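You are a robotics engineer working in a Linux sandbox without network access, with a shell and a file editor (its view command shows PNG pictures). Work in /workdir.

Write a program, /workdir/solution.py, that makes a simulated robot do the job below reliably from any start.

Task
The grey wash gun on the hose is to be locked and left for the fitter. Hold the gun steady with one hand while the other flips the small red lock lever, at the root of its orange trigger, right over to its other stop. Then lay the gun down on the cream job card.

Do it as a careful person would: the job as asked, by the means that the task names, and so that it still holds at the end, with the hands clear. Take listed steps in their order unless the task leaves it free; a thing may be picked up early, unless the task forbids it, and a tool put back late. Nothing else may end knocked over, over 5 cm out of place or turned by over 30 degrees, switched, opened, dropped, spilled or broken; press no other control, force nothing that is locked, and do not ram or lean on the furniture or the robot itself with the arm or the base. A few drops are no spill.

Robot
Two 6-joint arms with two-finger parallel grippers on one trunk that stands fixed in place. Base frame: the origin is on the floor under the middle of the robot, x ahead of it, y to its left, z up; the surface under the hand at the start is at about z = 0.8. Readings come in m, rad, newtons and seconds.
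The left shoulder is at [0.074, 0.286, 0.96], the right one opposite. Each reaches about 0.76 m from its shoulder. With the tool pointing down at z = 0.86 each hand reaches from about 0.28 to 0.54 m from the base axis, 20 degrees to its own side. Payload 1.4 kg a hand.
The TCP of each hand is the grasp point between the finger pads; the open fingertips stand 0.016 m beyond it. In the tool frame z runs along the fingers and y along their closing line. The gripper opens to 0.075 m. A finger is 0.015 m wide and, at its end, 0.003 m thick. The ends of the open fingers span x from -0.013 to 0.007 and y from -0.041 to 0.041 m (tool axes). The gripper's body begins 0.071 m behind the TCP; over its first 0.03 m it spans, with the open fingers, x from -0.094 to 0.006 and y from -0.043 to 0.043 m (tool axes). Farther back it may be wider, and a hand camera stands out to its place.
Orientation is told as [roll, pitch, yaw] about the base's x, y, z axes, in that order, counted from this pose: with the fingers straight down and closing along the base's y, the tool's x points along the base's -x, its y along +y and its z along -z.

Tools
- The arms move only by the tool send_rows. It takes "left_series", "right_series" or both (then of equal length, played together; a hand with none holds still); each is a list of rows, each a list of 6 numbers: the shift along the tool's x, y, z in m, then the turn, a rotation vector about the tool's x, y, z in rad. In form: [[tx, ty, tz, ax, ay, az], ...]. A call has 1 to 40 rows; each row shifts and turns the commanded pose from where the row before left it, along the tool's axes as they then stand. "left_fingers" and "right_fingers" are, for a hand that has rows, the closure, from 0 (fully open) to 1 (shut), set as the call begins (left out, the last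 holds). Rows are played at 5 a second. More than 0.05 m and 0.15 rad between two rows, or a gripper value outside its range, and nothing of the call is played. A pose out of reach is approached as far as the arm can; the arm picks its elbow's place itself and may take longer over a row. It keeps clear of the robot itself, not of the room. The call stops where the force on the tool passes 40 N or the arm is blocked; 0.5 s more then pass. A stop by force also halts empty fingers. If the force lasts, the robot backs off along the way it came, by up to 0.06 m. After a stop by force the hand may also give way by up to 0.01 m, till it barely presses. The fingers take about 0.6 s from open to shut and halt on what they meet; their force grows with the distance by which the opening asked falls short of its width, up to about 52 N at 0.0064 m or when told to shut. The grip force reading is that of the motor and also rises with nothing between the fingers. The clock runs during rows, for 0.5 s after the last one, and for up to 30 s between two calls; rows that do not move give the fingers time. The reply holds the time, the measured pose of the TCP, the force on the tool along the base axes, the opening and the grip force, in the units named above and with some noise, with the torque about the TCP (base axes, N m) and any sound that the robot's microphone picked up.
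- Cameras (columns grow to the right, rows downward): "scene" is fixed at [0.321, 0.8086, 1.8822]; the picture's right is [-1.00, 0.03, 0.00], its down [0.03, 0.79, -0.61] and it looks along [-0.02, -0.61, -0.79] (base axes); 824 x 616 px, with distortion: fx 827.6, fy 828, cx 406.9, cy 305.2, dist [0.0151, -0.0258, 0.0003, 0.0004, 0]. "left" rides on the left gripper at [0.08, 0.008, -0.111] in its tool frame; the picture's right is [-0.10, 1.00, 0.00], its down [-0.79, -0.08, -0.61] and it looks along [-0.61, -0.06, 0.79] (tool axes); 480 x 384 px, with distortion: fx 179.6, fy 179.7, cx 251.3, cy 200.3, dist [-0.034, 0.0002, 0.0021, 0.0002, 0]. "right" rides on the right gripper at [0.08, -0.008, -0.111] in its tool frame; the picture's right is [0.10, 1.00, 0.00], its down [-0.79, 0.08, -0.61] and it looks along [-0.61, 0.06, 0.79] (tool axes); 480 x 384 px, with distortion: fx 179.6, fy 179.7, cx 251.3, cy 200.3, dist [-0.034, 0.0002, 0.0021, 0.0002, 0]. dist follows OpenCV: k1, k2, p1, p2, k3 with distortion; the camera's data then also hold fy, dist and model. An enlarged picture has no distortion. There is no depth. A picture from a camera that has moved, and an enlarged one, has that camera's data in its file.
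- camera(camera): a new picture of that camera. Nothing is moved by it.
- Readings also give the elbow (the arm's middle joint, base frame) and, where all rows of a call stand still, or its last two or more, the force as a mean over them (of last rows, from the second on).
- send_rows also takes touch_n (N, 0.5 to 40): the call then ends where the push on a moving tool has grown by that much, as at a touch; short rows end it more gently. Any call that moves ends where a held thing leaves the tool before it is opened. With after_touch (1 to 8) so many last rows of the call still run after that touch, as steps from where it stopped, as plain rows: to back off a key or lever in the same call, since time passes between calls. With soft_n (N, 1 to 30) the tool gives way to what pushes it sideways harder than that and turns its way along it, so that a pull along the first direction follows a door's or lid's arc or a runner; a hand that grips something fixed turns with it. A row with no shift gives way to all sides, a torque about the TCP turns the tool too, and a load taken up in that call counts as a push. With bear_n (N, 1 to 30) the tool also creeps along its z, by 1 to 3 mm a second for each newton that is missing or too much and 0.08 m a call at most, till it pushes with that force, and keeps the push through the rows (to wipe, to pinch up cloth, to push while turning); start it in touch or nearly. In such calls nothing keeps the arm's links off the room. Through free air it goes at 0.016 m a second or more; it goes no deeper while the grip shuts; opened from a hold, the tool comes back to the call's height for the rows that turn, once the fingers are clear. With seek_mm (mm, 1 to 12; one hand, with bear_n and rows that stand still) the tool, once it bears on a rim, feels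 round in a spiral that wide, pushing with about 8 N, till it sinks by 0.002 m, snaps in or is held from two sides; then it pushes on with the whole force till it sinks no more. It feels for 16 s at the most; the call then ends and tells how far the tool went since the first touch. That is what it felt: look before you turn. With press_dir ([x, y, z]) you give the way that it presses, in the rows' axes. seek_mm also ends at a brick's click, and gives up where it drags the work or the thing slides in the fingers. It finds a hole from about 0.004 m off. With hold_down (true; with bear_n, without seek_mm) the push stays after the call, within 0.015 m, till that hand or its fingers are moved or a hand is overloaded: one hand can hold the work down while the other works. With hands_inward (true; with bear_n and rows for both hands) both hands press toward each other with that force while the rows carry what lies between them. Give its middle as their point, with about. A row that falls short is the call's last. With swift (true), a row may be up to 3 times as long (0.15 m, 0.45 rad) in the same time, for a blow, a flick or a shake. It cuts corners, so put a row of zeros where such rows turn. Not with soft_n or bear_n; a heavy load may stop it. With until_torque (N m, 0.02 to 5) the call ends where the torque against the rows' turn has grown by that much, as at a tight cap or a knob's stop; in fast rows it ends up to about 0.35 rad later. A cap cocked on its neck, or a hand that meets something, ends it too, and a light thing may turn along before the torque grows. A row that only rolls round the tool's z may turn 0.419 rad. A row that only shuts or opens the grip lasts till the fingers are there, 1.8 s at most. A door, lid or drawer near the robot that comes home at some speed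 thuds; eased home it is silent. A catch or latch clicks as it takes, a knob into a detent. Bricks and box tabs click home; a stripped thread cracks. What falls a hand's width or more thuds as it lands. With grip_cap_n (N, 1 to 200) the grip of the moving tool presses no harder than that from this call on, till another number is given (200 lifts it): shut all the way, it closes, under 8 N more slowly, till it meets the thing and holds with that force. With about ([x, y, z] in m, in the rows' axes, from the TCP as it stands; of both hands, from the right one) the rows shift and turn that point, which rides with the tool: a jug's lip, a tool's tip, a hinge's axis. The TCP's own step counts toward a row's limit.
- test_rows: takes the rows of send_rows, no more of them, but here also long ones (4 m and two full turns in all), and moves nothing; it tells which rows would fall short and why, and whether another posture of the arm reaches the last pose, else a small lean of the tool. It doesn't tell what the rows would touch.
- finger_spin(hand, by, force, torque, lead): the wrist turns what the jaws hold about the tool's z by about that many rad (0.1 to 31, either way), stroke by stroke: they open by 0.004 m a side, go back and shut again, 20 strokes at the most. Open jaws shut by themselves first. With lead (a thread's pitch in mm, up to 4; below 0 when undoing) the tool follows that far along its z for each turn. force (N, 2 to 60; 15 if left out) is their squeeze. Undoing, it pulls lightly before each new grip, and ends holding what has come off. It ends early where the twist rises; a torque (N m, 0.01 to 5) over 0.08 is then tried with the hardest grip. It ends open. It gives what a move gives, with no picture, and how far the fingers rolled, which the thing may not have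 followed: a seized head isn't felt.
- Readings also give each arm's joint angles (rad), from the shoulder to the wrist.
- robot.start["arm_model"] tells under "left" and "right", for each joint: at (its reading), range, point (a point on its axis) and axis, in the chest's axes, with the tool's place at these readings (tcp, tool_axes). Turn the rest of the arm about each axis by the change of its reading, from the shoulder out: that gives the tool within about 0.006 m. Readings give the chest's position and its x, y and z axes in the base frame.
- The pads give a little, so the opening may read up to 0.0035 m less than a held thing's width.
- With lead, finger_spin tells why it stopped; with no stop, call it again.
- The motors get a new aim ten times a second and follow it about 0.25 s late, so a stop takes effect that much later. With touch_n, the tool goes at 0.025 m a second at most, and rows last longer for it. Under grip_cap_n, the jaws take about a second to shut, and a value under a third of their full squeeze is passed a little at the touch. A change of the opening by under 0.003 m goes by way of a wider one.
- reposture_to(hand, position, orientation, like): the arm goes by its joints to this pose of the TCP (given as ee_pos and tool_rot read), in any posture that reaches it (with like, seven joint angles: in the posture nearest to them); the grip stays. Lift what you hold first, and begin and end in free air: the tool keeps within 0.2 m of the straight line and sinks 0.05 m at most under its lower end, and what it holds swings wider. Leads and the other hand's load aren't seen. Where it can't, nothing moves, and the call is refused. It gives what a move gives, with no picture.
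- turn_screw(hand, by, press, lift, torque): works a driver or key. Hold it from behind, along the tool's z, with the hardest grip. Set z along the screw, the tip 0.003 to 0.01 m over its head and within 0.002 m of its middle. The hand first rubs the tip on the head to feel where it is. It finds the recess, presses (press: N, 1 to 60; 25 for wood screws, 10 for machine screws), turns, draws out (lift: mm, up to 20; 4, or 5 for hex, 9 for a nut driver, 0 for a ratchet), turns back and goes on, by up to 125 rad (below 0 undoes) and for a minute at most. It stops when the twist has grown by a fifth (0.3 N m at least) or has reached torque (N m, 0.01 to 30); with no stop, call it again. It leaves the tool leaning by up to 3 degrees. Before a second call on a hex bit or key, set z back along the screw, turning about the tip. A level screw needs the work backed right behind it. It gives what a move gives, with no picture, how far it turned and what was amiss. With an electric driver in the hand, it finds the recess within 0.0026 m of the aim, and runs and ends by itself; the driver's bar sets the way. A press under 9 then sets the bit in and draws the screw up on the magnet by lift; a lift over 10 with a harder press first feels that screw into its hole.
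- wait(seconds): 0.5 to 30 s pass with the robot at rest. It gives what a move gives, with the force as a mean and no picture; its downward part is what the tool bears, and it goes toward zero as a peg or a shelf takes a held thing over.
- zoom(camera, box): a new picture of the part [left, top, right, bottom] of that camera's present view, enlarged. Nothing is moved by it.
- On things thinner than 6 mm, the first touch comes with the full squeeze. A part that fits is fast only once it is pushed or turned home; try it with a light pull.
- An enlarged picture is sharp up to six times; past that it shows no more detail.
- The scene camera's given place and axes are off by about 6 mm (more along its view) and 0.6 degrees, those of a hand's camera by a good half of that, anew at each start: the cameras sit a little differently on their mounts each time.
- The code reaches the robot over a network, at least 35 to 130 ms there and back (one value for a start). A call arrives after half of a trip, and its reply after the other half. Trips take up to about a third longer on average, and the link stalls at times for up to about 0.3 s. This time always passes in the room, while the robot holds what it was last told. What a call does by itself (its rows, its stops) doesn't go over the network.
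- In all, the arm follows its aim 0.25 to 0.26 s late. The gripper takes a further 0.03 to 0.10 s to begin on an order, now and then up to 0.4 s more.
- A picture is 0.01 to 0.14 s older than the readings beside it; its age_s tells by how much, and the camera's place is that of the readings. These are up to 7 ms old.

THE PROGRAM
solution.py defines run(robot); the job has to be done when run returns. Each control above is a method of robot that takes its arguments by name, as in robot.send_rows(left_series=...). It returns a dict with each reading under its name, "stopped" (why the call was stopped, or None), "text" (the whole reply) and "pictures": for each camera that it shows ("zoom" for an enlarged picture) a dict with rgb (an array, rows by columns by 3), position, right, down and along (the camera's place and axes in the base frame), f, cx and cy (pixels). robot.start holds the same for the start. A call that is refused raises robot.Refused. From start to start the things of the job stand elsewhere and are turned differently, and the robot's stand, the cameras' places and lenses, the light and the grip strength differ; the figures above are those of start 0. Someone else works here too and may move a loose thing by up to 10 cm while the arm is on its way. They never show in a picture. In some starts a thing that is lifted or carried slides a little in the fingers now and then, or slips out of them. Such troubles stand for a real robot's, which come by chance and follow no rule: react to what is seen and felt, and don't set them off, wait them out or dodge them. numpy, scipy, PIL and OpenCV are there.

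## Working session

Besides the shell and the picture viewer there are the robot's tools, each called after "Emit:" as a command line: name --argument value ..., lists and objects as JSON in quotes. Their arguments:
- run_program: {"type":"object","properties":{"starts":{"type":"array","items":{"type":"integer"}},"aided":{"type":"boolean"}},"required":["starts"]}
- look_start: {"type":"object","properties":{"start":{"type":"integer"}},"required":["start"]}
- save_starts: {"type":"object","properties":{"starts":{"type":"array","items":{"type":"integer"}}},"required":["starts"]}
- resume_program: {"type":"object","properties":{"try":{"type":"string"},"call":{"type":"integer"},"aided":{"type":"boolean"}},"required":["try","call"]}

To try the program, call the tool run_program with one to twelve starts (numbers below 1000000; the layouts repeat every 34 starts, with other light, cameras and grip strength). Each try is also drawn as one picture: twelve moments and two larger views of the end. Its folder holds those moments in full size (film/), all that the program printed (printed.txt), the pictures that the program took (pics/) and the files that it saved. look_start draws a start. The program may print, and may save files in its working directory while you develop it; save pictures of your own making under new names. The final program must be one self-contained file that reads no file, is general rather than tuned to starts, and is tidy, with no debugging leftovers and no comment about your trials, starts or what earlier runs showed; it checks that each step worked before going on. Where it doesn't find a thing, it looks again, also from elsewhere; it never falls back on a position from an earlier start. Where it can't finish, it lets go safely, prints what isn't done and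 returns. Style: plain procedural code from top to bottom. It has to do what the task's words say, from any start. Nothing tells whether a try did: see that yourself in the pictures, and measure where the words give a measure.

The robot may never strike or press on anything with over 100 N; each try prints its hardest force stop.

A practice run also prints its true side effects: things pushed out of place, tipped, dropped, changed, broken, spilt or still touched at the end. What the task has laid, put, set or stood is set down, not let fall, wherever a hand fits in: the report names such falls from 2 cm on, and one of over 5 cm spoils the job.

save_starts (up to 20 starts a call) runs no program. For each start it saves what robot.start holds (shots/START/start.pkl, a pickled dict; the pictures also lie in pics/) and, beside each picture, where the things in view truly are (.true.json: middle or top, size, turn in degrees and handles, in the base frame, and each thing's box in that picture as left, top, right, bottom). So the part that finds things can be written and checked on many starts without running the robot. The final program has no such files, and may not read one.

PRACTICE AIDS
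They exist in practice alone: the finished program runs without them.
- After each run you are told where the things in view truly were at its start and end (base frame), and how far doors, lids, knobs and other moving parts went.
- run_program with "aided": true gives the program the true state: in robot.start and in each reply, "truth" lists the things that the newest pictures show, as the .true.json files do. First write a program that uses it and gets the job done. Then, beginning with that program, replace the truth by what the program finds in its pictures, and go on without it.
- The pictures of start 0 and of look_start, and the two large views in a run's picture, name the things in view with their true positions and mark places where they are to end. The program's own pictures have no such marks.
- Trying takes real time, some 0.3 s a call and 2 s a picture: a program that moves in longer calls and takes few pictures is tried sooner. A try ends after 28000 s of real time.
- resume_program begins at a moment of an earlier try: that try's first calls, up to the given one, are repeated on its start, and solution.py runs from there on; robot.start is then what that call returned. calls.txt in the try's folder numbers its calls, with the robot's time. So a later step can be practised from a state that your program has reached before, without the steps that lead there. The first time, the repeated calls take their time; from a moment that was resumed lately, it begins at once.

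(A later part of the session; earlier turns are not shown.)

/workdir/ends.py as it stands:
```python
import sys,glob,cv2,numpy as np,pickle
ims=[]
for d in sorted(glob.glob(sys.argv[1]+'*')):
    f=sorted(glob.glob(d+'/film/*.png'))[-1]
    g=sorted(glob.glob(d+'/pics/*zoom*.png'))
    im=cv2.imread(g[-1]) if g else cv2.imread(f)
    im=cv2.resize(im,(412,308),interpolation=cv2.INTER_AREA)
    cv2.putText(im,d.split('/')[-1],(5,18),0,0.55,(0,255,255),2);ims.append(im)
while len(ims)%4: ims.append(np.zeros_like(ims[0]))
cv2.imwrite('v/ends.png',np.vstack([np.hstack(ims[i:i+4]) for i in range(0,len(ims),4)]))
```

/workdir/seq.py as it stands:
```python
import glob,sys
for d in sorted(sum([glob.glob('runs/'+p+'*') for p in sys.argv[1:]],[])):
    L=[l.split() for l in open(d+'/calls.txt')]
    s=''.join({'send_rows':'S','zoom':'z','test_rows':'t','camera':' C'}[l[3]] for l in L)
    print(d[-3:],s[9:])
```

View /workdir/v/regrip.png

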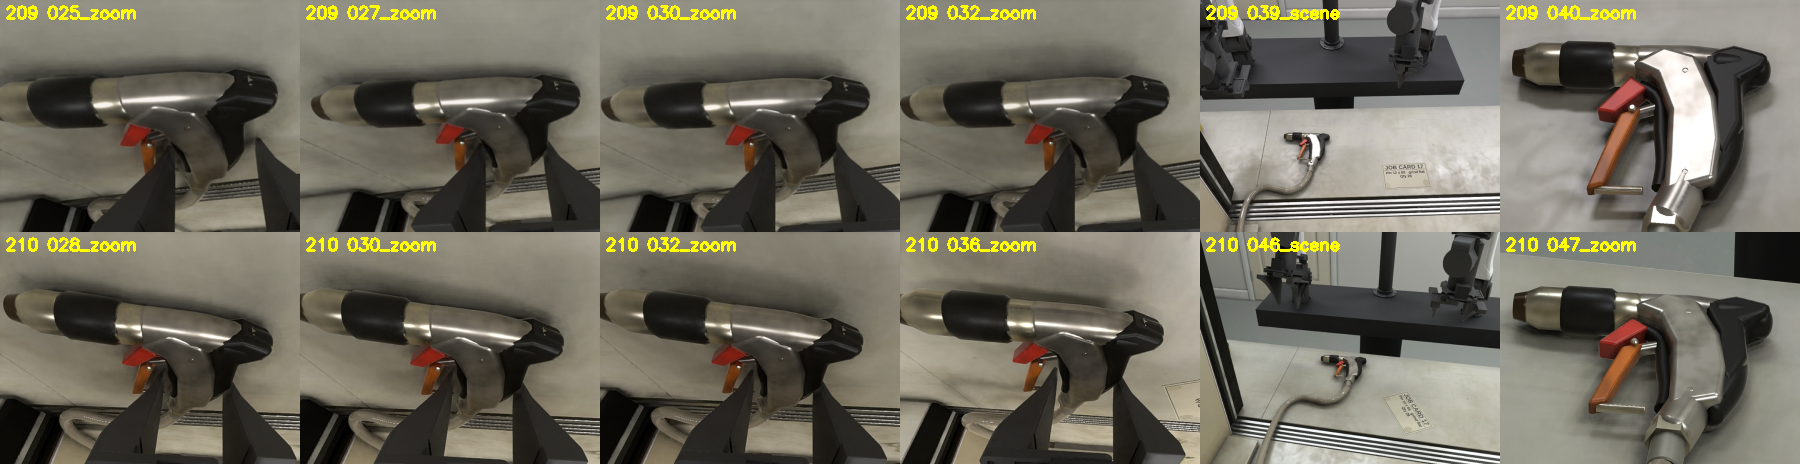

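Emit:
run_program --starts '[1013,5227,20481,47119,90210,131077,262147,381966,500009,618034,777781,999331]'

```text
start 1013: the program ran to its end; ended at 109 s after 106 calls; force stops 0; side effects: none; picture: runs/022_start1013/film.png
truly, at the start (base frame, m): wash gun middle [0.459, -0.128, 0.811], turned -120.0 degrees; trigger lock middle [0.405, -0.128, 0.812], turned to 0.0 degrees (shut 0.0, open 30.0); job card middle [0.323, 0.288, 0.8], turned -117.0 degrees; spray bottle trigger middle [0.337, -0.596, 1.025], turned to -0.0 degrees (shut 0.0, open 20.0); sponge middle [0.32, -0.49, 0.816]; spray bottle middle [0.35, -0.63, 0.935], turned -70.0 degrees; wash gun trigger middle [0.436, -0.136, 0.812], turned to -0.0 degrees (shut 0.0, open 14.0); rag middle [0.34, -0.842, 0.803]
truly, at the end (base frame, m): wash gun middle [0.344, 0.275, 0.812], turned -132.0 degrees; trigger lock middle [0.294, 0.275, 0.812], turned to 30.0 degrees (shut 0.0, open 30.0); job card middle [0.324, 0.287, 0.8], turned -116.0 degrees; wash gun trigger middle [0.322, 0.265, 0.812], turned to -0.0 degrees (shut 0.0, open 14.0); sponge middle [0.32, -0.49, 0.816]; spray bottle middle [0.35, -0.63, 0.935], turned -70.0 degrees; pin rack middle [0.665, 0.37, 0.812], turned -90.0 degrees
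truly, parts that move: trigger lock turns from 0 (shut) to 30 (open) degrees: 0 at the start, 0 to 30 on the way, 30 at the end; spray bottle trigger turns from 0 (shut) to 20 (open) degrees: -0 at the start, -0 to -0 on the way, -0 at the end; wash gun trigger turns from 0 (shut) to 14 (open) degrees: -0 at the start, -0 to -0 on the way, -0 at the end

start 5227: the program ran to its end; ended at 101 s after 113 calls; force stops 0; side effects: none; picture: runs/022_start5227/film.png
truly, at the start (base frame, m): wash gun middle [0.509, -0.178, 0.811], turned -120.0 degrees; trigger lock middle [0.455, -0.179, 0.812], turned to 0.0 degrees (shut 0.0, open 30.0); job card middle [0.46, 0.202, 0.8], turned -124.0 degrees; wash gun trigger middle [0.486, -0.186, 0.812], turned to -0.0 degrees (shut 0.0, open 14.0); sponge middle [0.37, -0.54, 0.816]; spray bottle middle [0.4, -0.68, 0.935], turned -70.0 degrees
truly, at the end (base frame, m): wash gun middle [0.475, 0.186, 0.812], turned -132.0 degrees; trigger lock middle [0.426, 0.199, 0.812], turned to 30.0 degrees (shut 0.0, open 30.0); job card middle [0.46, 0.202, 0.8], turned -124.0 degrees; wash gun trigger middle [0.451, 0.182, 0.812], turned to -0.0 degrees (shut 0.0, open 14.0); sponge middle [0.37, -0.54, 0.816]; spray bottle middle [0.4, -0.68, 0.935], turned -70.0 degrees
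truly, parts that move: trigger lock turns from 0 (shut) to 30 (open) degrees: 0 at the start, 0 to 30 on the way, 30 at the end; wash gun trigger turns from 0 (shut) to 14 (open) degrees: -0 at the start, -0 to -0 on the way, -0 at the end

start 20481: the program ran to its end; ended at 99 s after 112 calls; force stops 0; side effects: none; picture: runs/022_start20481/film.png
truly, at the start (base frame, m): wash gun middle [0.459, -0.128, 0.811], turned -120.0 degrees; trigger lock middle [0.405, -0.128, 0.812], turned to 0.0 degrees (shut 0.0, open 30.0); job card middle [0.393, 0.121, 0.8], turned 77.0 degrees; wash gun trigger middle [0.436, -0.136, 0.812], turned to -0.0 degrees (shut 0.0, open 14.0); sponge middle [0.32, -0.49, 0.816]; spray bottle middle [0.35, -0.63, 0.935], turned -70.0 degrees
truly, at the end (base frame, m): wash gun middle [0.406, 0.097, 0.812], turned -152.0 degrees; trigger lock middle [0.357, 0.109, 0.812], turned to 30.0 degrees (shut 0.0, open 30.0); job card middle [0.393, 0.119, 0.8], turned 78.0 degrees; wash gun trigger middle [0.382, 0.093, 0.812], turned to -0.0 degrees (shut 0.0, open 14.0); sponge middle [0.32, -0.49, 0.816]; spray bottle middle [0.35, -0.63, 0.935], turned -70.0 degrees; pin rack middle [0.665, 0.37, 0.812], turned -90.0 degrees
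truly, parts that move: trigger lock turns from 0 (shut) to 30 (open) degrees: 0 at the start, 0 to 30 on the way, 30 at the end; wash gun trigger turns from 0 (shut) to 14 (open) degrees: -0 at the start, -0 to -0 on the way, -0 at the end

start 47119: the program ran to its end; ended at 135 s after 143 calls; force stops 0; side effects: none; picture: runs/022_start47119/film.png
truly, at the start (base frame, m): wash gun middle [0.459, -0.178, 0.811], turned -120.0 degrees; trigger lock middle [0.405, -0.178, 0.812], turned to 0.0 degrees (shut 0.0, open 30.0); job card middle [0.468, 0.017, 0.8], turned 81.0 degrees; wash gun trigger middle [0.436, -0.186, 0.812], turned to -0.0 degrees (shut 0.0, open 14.0); sponge middle [0.32, -0.54, 0.816]; spray bottle middle [0.35, -0.68, 0.935], turned -70.0 degrees
truly, at the end (base frame, m): wash gun middle [0.481, 0.006, 0.812], turned -151.0 degrees; trigger lock middle [0.436, 0.028, 0.812], turned to 30.0 degrees (shut 0.0, open 30.0); job card middle [0.466, 0.018, 0.8], turned 80.0 degrees; wash gun trigger middle [0.457, 0.007, 0.812], turned to -0.0 degrees (shut 0.0, open 14.0); sponge middle [0.32, -0.54, 0.816]; spray bottle middle [0.35, -0.68, 0.935], turned -70.0 degrees; pin rack middle [0.665, 0.32, 0.812], turned -90.0 degrees
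truly, parts that move: trigger lock turns from 0 (shut) to 30 (open) degrees: 0 at the start, 0 to 30 on the way, 30 at the end; wash gun trigger turns from 0 (shut) to 14 (open) degrees: -0 at the start, -0 to -0 on the way, -0 at the end

start 90210: the program ran to its end; ended at 120 s after 123 calls; force stops 0; side effects: none; picture: runs/022_start90210/film.png
truly, at the start (base frame, m): wash gun middle [0.509, -0.128, 0.811], turned -120.0 degrees; trigger lock middle [0.455, -0.129, 0.812], turned to 0.0 degrees (shut 0.0, open 30.0); job card middle [0.385, 0.273, 0.8], turned -167.0 degrees; wash gun trigger middle [0.486, -0.136, 0.812], turned to -0.0 degrees (shut 0.0, open 14.0); sponge middle [0.37, -0.49, 0.816]
truly, at the end (base frame, m): wash gun middle [0.397, 0.264, 0.812], turned -127.0 degrees; trigger lock middle [0.347, 0.266, 0.812], turned to 30.0 degrees (shut 0.0, open 30.0); job card middle [0.385, 0.273, 0.8], turned -167.0 degrees; wash gun trigger middle [0.375, 0.255, 0.812], turned to -0.0 degrees (shut 0.0, open 14.0); sponge middle [0.37, -0.49, 0.816]; spray bottle middle [0.4, -0.63, 0.935], turned -70.0 degrees
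truly, parts that move: trigger lock turns from 0 (shut) to 30 (open) degrees: 0 at the start, 0 to 30 on the way, 30 at the end; wash gun trigger turns from 0 (shut) to 14 (open) degrees: -0 at the start, -0 to -0 on the way, -0 at the end

start 131077: the program ran to its end; ended at 115 s after 128 calls; force stops 0; side effects: none; picture: runs/022_start131077/film.png
truly, at the start (base frame, m): wash gun middle [0.509, -0.178, 0.811], turned -120.0 degrees; trigger lock middle [0.455, -0.179, 0.812], turned to 0.0 degrees (shut 0.0, open 30.0); job card middle [0.481, 0.179, 0.8], turned -73.0 degrees; wash gun trigger middle [0.486, -0.186, 0.812], turned to -0.0 degrees (shut 0.0, open 14.0); sponge middle [0.37, -0.54, 0.816]
truly, at the end (base frame, m): wash gun middle [0.493, 0.159, 0.812], turned -138.0 degrees; trigger lock middle [0.446, 0.177, 0.812], turned to 30.0 degrees (shut 0.0, open 30.0); job card middle [0.481, 0.177, 0.8], turned -73.0 degrees; wash gun trigger middle [0.469, 0.158, 0.812], turned to -0.0 degrees (shut 0.0, open 14.0); sponge middle [0.37, -0.54, 0.816]; spray bottle trigger middle [0.387, -0.646, 1.025], turned to -0.0 degrees (shut 0.0, open 20.0); spray bottle middle [0.4, -0.68, 0.935], turned -70.0 degrees
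truly, parts that move: trigger lock turns from 0 (shut) to 30 (open) degrees: 0 at the start, 0 to 30 on the way, 30 at the end; wash gun trigger turns from 0 (shut) to 14 (open) degrees: -0 at the start, -0 to -0 on the way, -0 at the end; spray bottle trigger turns from 0 (shut) to 20 (open) degrees: -0 at the start, -0 to -0 on the way, -0 at the end

start 262147: the program ran to its end; ended at 122 s after 126 calls; force stops 0; side effects: none; picture: runs/022_start262147/film.png
truly, at the start (base frame, m): wash gun middle [0.509, -0.178, 0.811], turned -120.0 degrees; trigger lock middle [0.455, -0.179, 0.812], turned to 0.0 degrees (shut 0.0, open 30.0); job card middle [0.481, 0.179, 0.8], turned -73.0 degrees; spray bottle trigger middle [0.387, -0.646, 1.025], turned to -0.0 degrees (shut 0.0, open 20.0); sponge middle [0.37, -0.54, 0.816]; spray bottle middle [0.4, -0.68, 0.935], turned -70.0 degrees; wash gun trigger middle [0.486, -0.186, 0.812], turned to -0.0 degrees (shut 0.0, open 14.0)
truly, at the end (base frame, m): wash gun middle [0.497, 0.166, 0.812], turned -136.0 degrees; trigger lock middle [0.45, 0.184, 0.812], turned to 30.0 degrees (shut 0.0, open 30.0); job card middle [0.481, 0.179, 0.8], turned -73.0 degrees; wash gun trigger middle [0.473, 0.165, 0.812], turned to -0.0 degrees (shut 0.0, open 14.0); sponge middle [0.37, -0.54, 0.816]
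truly, parts that move: trigger lock turns from 0 (shut) to 30 (open) degrees: 0 at the start, 0 to 30 on the way, 30 at the end; spray bottle trigger turns from 0 (shut) to 20 (open) degrees: -0 at the start, -0 to -0 on the way, -0 at the end; wash gun trigger turns from 0 (shut) to 14 (open) degrees: -0 at the start, -0 to -0 on the way, -0 at the end

start 381966: the program ran to its end; ended at 124 s after 128 calls; force stops 0; side effects: none; picture: runs/022_start381966/film.png
truly, at the start (base frame, m): wash gun middle [0.509, -0.178, 0.811], turned -120.0 degrees; trigger lock middle [0.455, -0.179, 0.812], turned to 0.0 degrees (shut 0.0, open 30.0); job card middle [0.482, 0.222, 0.8], turned 73.0 degrees; sponge middle [0.37, -0.54, 0.816]; spray bottle trigger middle [0.387, -0.646, 1.025], turned to -0.0 degrees (shut 0.0, open 20.0); spray bottle middle [0.4, -0.68, 0.935], turned -70.0 degrees; wash gun trigger middle [0.486, -0.186, 0.812], turned to -0.0 degrees (shut 0.0, open 14.0)
truly, at the end (base frame, m): wash gun middle [0.497, 0.201, 0.812], turned -137.0 degrees; trigger lock middle [0.45, 0.218, 0.812], turned to 30.0 degrees (shut 0.0, open 30.0); job card middle [0.482, 0.218, 0.8], turned 72.0 degrees; wash gun trigger middle [0.473, 0.2, 0.812], turned to -0.0 degrees (shut 0.0, open 14.0); sponge middle [0.37, -0.54, 0.816]; spray bottle middle [0.4, -0.68, 0.935], turned -70.0 degrees
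truly, parts that move: trigger lock turns from 0 (shut) to 30 (open) degrees: 0 at the start, 0 to 30 on the way, 30 at the end; spray bottle trigger turns from 0 (shut) to 20 (open) degrees: -0 at the start, -0 to -0 on the way, -0 at the end; wash gun trigger turns from 0 (shut) to 14 (open) degrees: -0 at the start, -0 to -0 on the way, -0 at the end

start 500009: the program ran to its end; ended at 95 s after 98 calls; force stops 0; side effects: none; picture: runs/022_start500009/film.png
truly, at the start (base frame, m): wash gun middle [0.459, -0.078, 0.811], turned -120.0 degrees; trigger lock middle [0.405, -0.078, 0.812], turned to 0.0 degrees (shut 0.0, open 30.0); job card middle [0.464, 0.201, 0.8], turned 91.0 degrees; sponge middle [0.32, -0.44, 0.816]; spray bottle middle [0.35, -0.58, 0.935], turned -70.0 degrees; wash gun trigger middle [0.436, -0.086, 0.812], turned to -0.0 degrees (shut 0.0, open 14.0)
truly, at the end (base frame, m): wash gun middle [0.482, 0.185, 0.812], turned -147.0 degrees; trigger lock middle [0.438, 0.208, 0.812], turned to 30.0 degrees (shut 0.0, open 30.0); job card middle [0.464, 0.201, 0.8], turned 91.0 degrees; sponge middle [0.32, -0.44, 0.816]; wash gun trigger middle [0.458, 0.187, 0.812], turned to -0.0 degrees (shut 0.0, open 14.0); spray bottle middle [0.35, -0.58, 0.935], turned -70.0 degrees
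truly, parts that move: trigger lock turns from 0 (shut) to 30 (open) degrees: 0 at the start, 0 to 30 on the way, 30 at the end; wash gun trigger turns from 0 (shut) to 14 (open) degrees: -0 at the start, -0 to -0 on the way, -0 at the end

start 618034: the program ran to its end; ended at 107 s after 111 calls; force stops 0; side effects: none; picture: runs/022_start618034/film.png
truly, at the start (base frame, m): wash gun middle [0.509, -0.128, 0.811], turned -120.0 degrees; trigger lock middle [0.455, -0.129, 0.812], turned to 0.0 degrees (shut 0.0, open 30.0); job card middle [0.416, 0.19, 0.8], turned -10.0 degrees; wash gun trigger middle [0.486, -0.136, 0.812], turned to -0.0 degrees (shut 0.0, open 14.0); sponge middle [0.37, -0.49, 0.816]; spray bottle middle [0.4, -0.63, 0.935], turned -70.0 degrees
truly, at the end (base frame, m): wash gun middle [0.429, 0.174, 0.812], turned -143.0 degrees; trigger lock middle [0.38, 0.18, 0.812], turned to 30.0 degrees (shut 0.0, open 30.0); job card middle [0.416, 0.189, 0.8], turned -10.0 degrees; wash gun trigger middle [0.406, 0.167, 0.812], turned to -0.0 degrees (shut 0.0, open 14.0); sponge middle [0.37, -0.49, 0.816]; spray bottle middle [0.4, -0.63, 0.935], turned -70.0 degrees
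truly, parts that move: trigger lock turns from 0 (shut) to 30 (open) degrees: 0 at the start, 0 to 30 on the way, 30 at the end; wash gun trigger turns from 0 (shut) to 14 (open) degrees: -0 at the start, -0 to -0 on the way, -0 at the end

start 777781: the program ran to its end; ended at 107 s after 118 calls; force stops 0; side effects: none; picture: runs/022_start777781/film.png
truly, at the start (base frame, m): wash gun middle [0.509, -0.178, 0.811], turned -120.0 degrees; trigger lock middle [0.455, -0.179, 0.812], turned to 0.0 degrees (shut 0.0, open 30.0); job card middle [0.395, 0.025, 0.8], turned 89.0 degrees; wash gun trigger middle [0.486, -0.186, 0.812], turned to -0.0 degrees (shut 0.0, open 14.0); sponge middle [0.37, -0.54, 0.816]; spray bottle middle [0.4, -0.68, 0.935], turned -70.0 degrees
truly, at the end (base frame, m): wash gun middle [0.419, 0.012, 0.812], turned -115.0 degrees; trigger lock middle [0.368, 0.011, 0.812], turned to 30.0 degrees (shut 0.0, open 30.0); job card middle [0.397, 0.023, 0.8], turned 89.0 degrees; wash gun trigger middle [0.397, 0.002, 0.812], turned to -0.0 degrees (shut 0.0, open 14.0); sponge middle [0.37, -0.54, 0.816]; spray bottle middle [0.4, -0.68, 0.935], turned -70.0 degrees
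truly, parts that move: trigger lock turns from 0 (shut) to 30 (open) degrees: 0 at the start, 0 to 30 on the way, 30 at the end; wash gun trigger turns from 0 (shut) to 14 (open) degrees: -0 at the start, -0 to -0 on the way, -0 at the end

start 999331: the program ran to its end; ended at 115 s after 120 calls; force stops 0; side effects: none; picture: runs/022_start999331/film.png
truly, at the start (base frame, m): wash gun middle [0.509, -0.128, 0.811], turned -120.0 degrees; trigger lock middle [0.455, -0.129, 0.812], turned to 0.0 degrees (shut 0.0, open 30.0); job card middle [0.45, 0.095, 0.8], turned -153.0 degrees; wash gun trigger middle [0.486, -0.136, 0.812], turned to -0.0 degrees (shut 0.0, open 14.0); sponge middle [0.37, -0.49, 0.816]; spray bottle middle [0.4, -0.63, 0.935], turned -70.0 degrees
truly, at the end (base frame, m): wash gun middle [0.466, 0.072, 0.812], turned -138.0 degrees; trigger lock middle [0.418, 0.085, 0.812], turned to 30.0 degrees (shut 0.0, open 30.0); job card middle [0.451, 0.092, 0.8], turned -158.0 degrees; wash gun trigger middle [0.442, 0.068, 0.812], turned to -0.0 degrees (shut 0.0, open 14.0); sponge middle [0.37, -0.49, 0.816]; spray bottle middle [0.4, -0.63, 0.935], turned -70.0 degrees
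truly, parts that move: trigger lock turns from 0 (shut) to 30 (open) degrees: 0 at the start, 0 to 30 on the way, 30 at the end; wash gun trigger turns from 0 (shut) to 14 (open) degrees: -0 at the start, -0 to -0 on the way, -0 at the end
```

```bash
cd /workdir && python3 seq.py 022_; cat runs/022_*/printed.txt | wc -c; python3 ends.py runs/022_; cmp main.py solution.py && cmp solution.py runs/022_start1013/solution.py && echo same; awk 'length>120' solution.py | wc -l; python3 -m pyflakes solution.py 2>&1 | head; grep -n '#' solution.py
```

```text
013 S CzttttSzSzSzSzSzSzSzSztSzSSSSS CztttSzSzSzSzSzSzttSzSzSzSzSzSzSzSzSzSzSzSStzSzSztSzzztSzzzSSSSS Czzz
077 S CzttttSzSzSzSzSzSzSzSzSzSzSztSzSSSSS CztttSzSzSzSzSzSzSzSzSzSzSztSzSSSzttSzSzSzSzSzSzSzSzSzSzSStzSzSztSzzztSzzzSSSSSS Czzz
481 S CzttttSzSzSzSzSzSzSztSzSSSSS CztttSzSzSzSzSzSzSzSzSzttSzSzSzSzSzSzSzSzSzSzSzSzSStzSzSztSzzztSzzzSSSSS Czzz
147 S CzttttSzSzSzSzSzSzSzSzSzSztSzSSSSS CztttSzSzSzSzSzSzSzSztSzSSSzttSzSzSzSzSzSzSzSzSzSzSzSStzSzSztSzzztSzzztSzzzSSSSS Czzz
966 S CzttttSzSzSzSzSzSzSzSztSzSSSSS CztttSzSzSzSzSzSzttSzSzSzSzSzSzSzSzSzSzSzSStzSzSStS CztttSzSzSzSzSzzSzSztSzzztSzzzSSSSS Czzz
119 S CzttttSzSzSzSzSzSzSzSzSztSzSSSSS CztttSzSzSzSzSzSzttSzSzSzSzSzSzSzSzSzSzSStzzSzSztSzzzSSSSS Czzzt CztttSzSzSzSzSzSzSzzzSzSztSzzzSSSSSS Czzz
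009 S CztttSzSzSzSzSzSzSzSzSzSzSztSzSSSSzttSzSzSzSzSzSzSzSzSzSzSzSzSzSStzSzSztSzzztSzzzSSSSS Czzz
227 S CzttttSzSzSzSzSzSzSzSzSztSzSSSSS CztttSzSzSzSzSzSzSzttSzSzSzSzSzSzSzSzSzSzSzSzSStzSzSztSzzztSzzzSSSSSS Czzz
034 S CzttttSzSzSzSzSzSzSztSzSSSSS CztttSzSzSzSzSzSzSztSzSSSzttSzSzSzSzSzSzSzSzSzSzSStzSzSztSzzztSzzzSSSSS Czzz
781 S CzttttSzSzSzSzSzSzSzSzSztSzSSSSS CztttSzSzSzSzSzSzSzSztSzSSSSzttSzSzSzSzSzSzSzSzSzSStzzSzSztSzzztSzzzSSSSSS Czzz
210 S CzttttSzSzSzSzSzSzSzSzSzSztSzSSSSS CztttSzSzSzSzSzSzSzSztSzSSSzttSzSzSzSzSzSzSzSzSzSzSStzSzSztSzzztSzzztSzzzSSSS Czzz
331 S CzttttSzSzSzSzSzSzSzSztSzSSSSS CztttSzSzSzSzSzSzSzSztSzSSSzttSzSzSzSzSzSzSzSzSzSzSStzSzSztSzzztSzzztSzzzSSSSS Czzz
0
same
0
python3.13: No module named pyflakes
19:# The gun's frame (mm): origin on the lever's pivot at half thickness, x down the grip, y toward
20:# the tail, z up. Each part is a convex solid, mirrored in z. Parts with no colour only hide others.
36:# Round parts of the barrel: x, y and radius at either end.
49:# One finger of the shut gripper in the tool's frame (mm), and the point that is steered.
60:# The card's print as boxes (mm from its middle, along and across the lines) with their ink cover.
68:# The joints that move, and how far friction makes each trail its command (rad).
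72:# A hand's work in the gun's frame: fingertip and way back from there (mm), attitude (degrees), opening (m).
79:# Where each hand waits and turns, in front of its shoulder and clear of the cabinet door.
83:# What is known during a run: the newest reading, the cameras, the joints' slack and what is held.
87:# ---------------------------------------------------------------- geometry
176:# ---------------------------------------------------------------- pictures
332:    # Dark things and streaks longer than the card (rails, edges) are left out of the comparison.
372:# ---------------------------------------------------------------- moving
480:# ---------------------------------------------------------------- looking
615:# ---------------------------------------------------------------- handling the gun
772:        # The finger went the whole way, which leaves the lever no room short of its stop.
800:# ---------------------------------------------------------------- the job
854:    # The hand and the camera that found the gun disagree a little on places; the gun tells by how much.
```

View /workdir/v/ends.png

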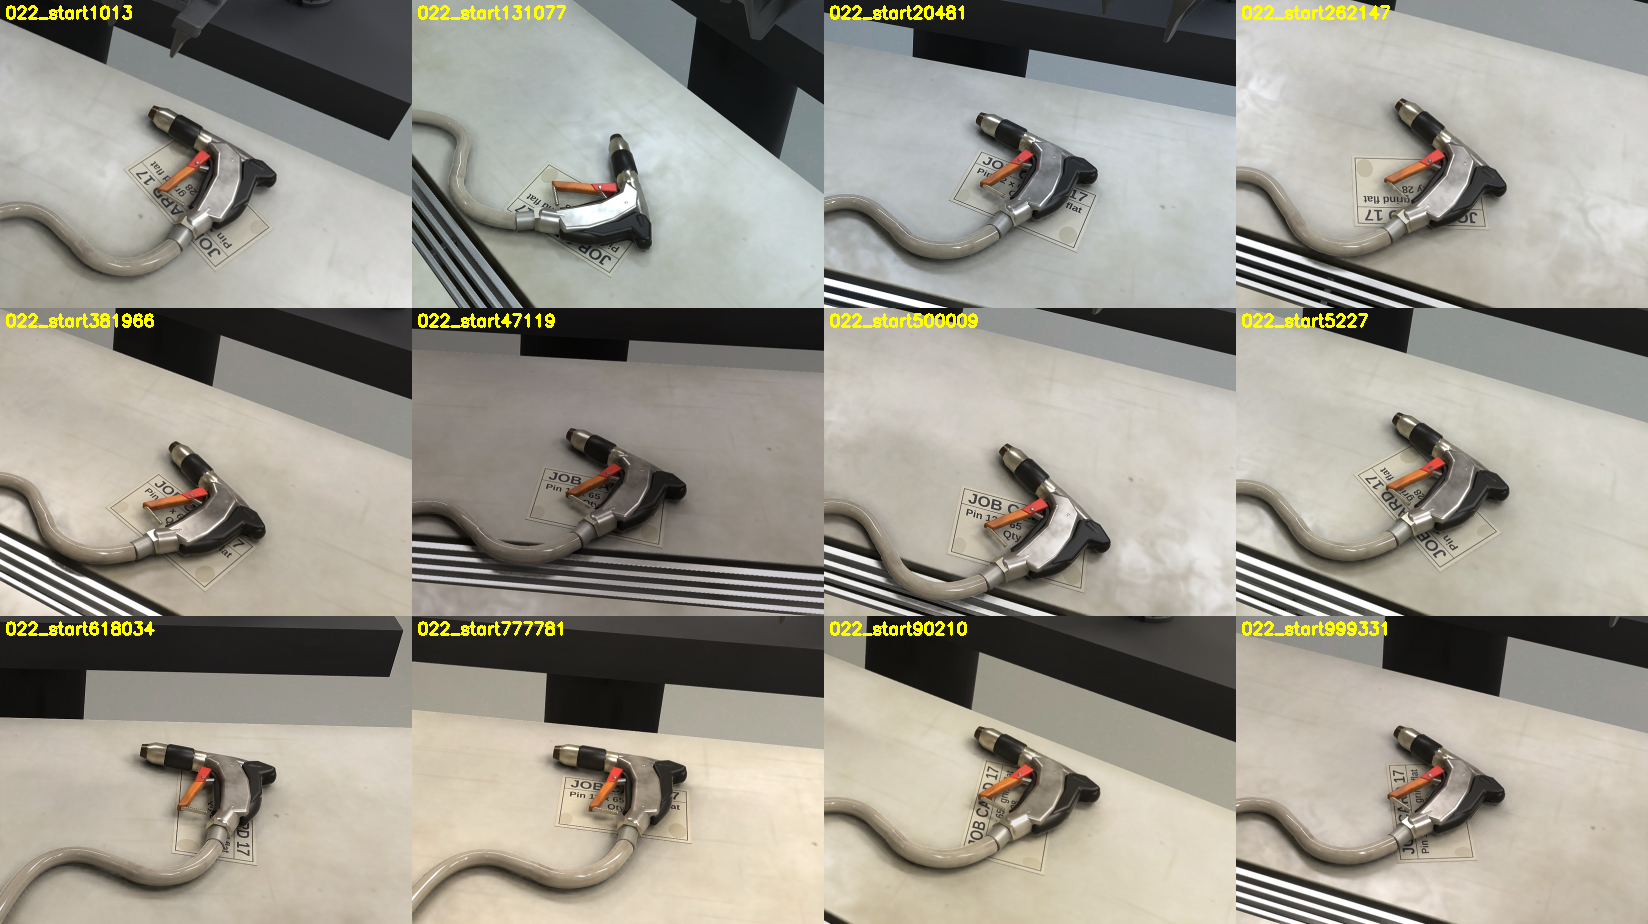

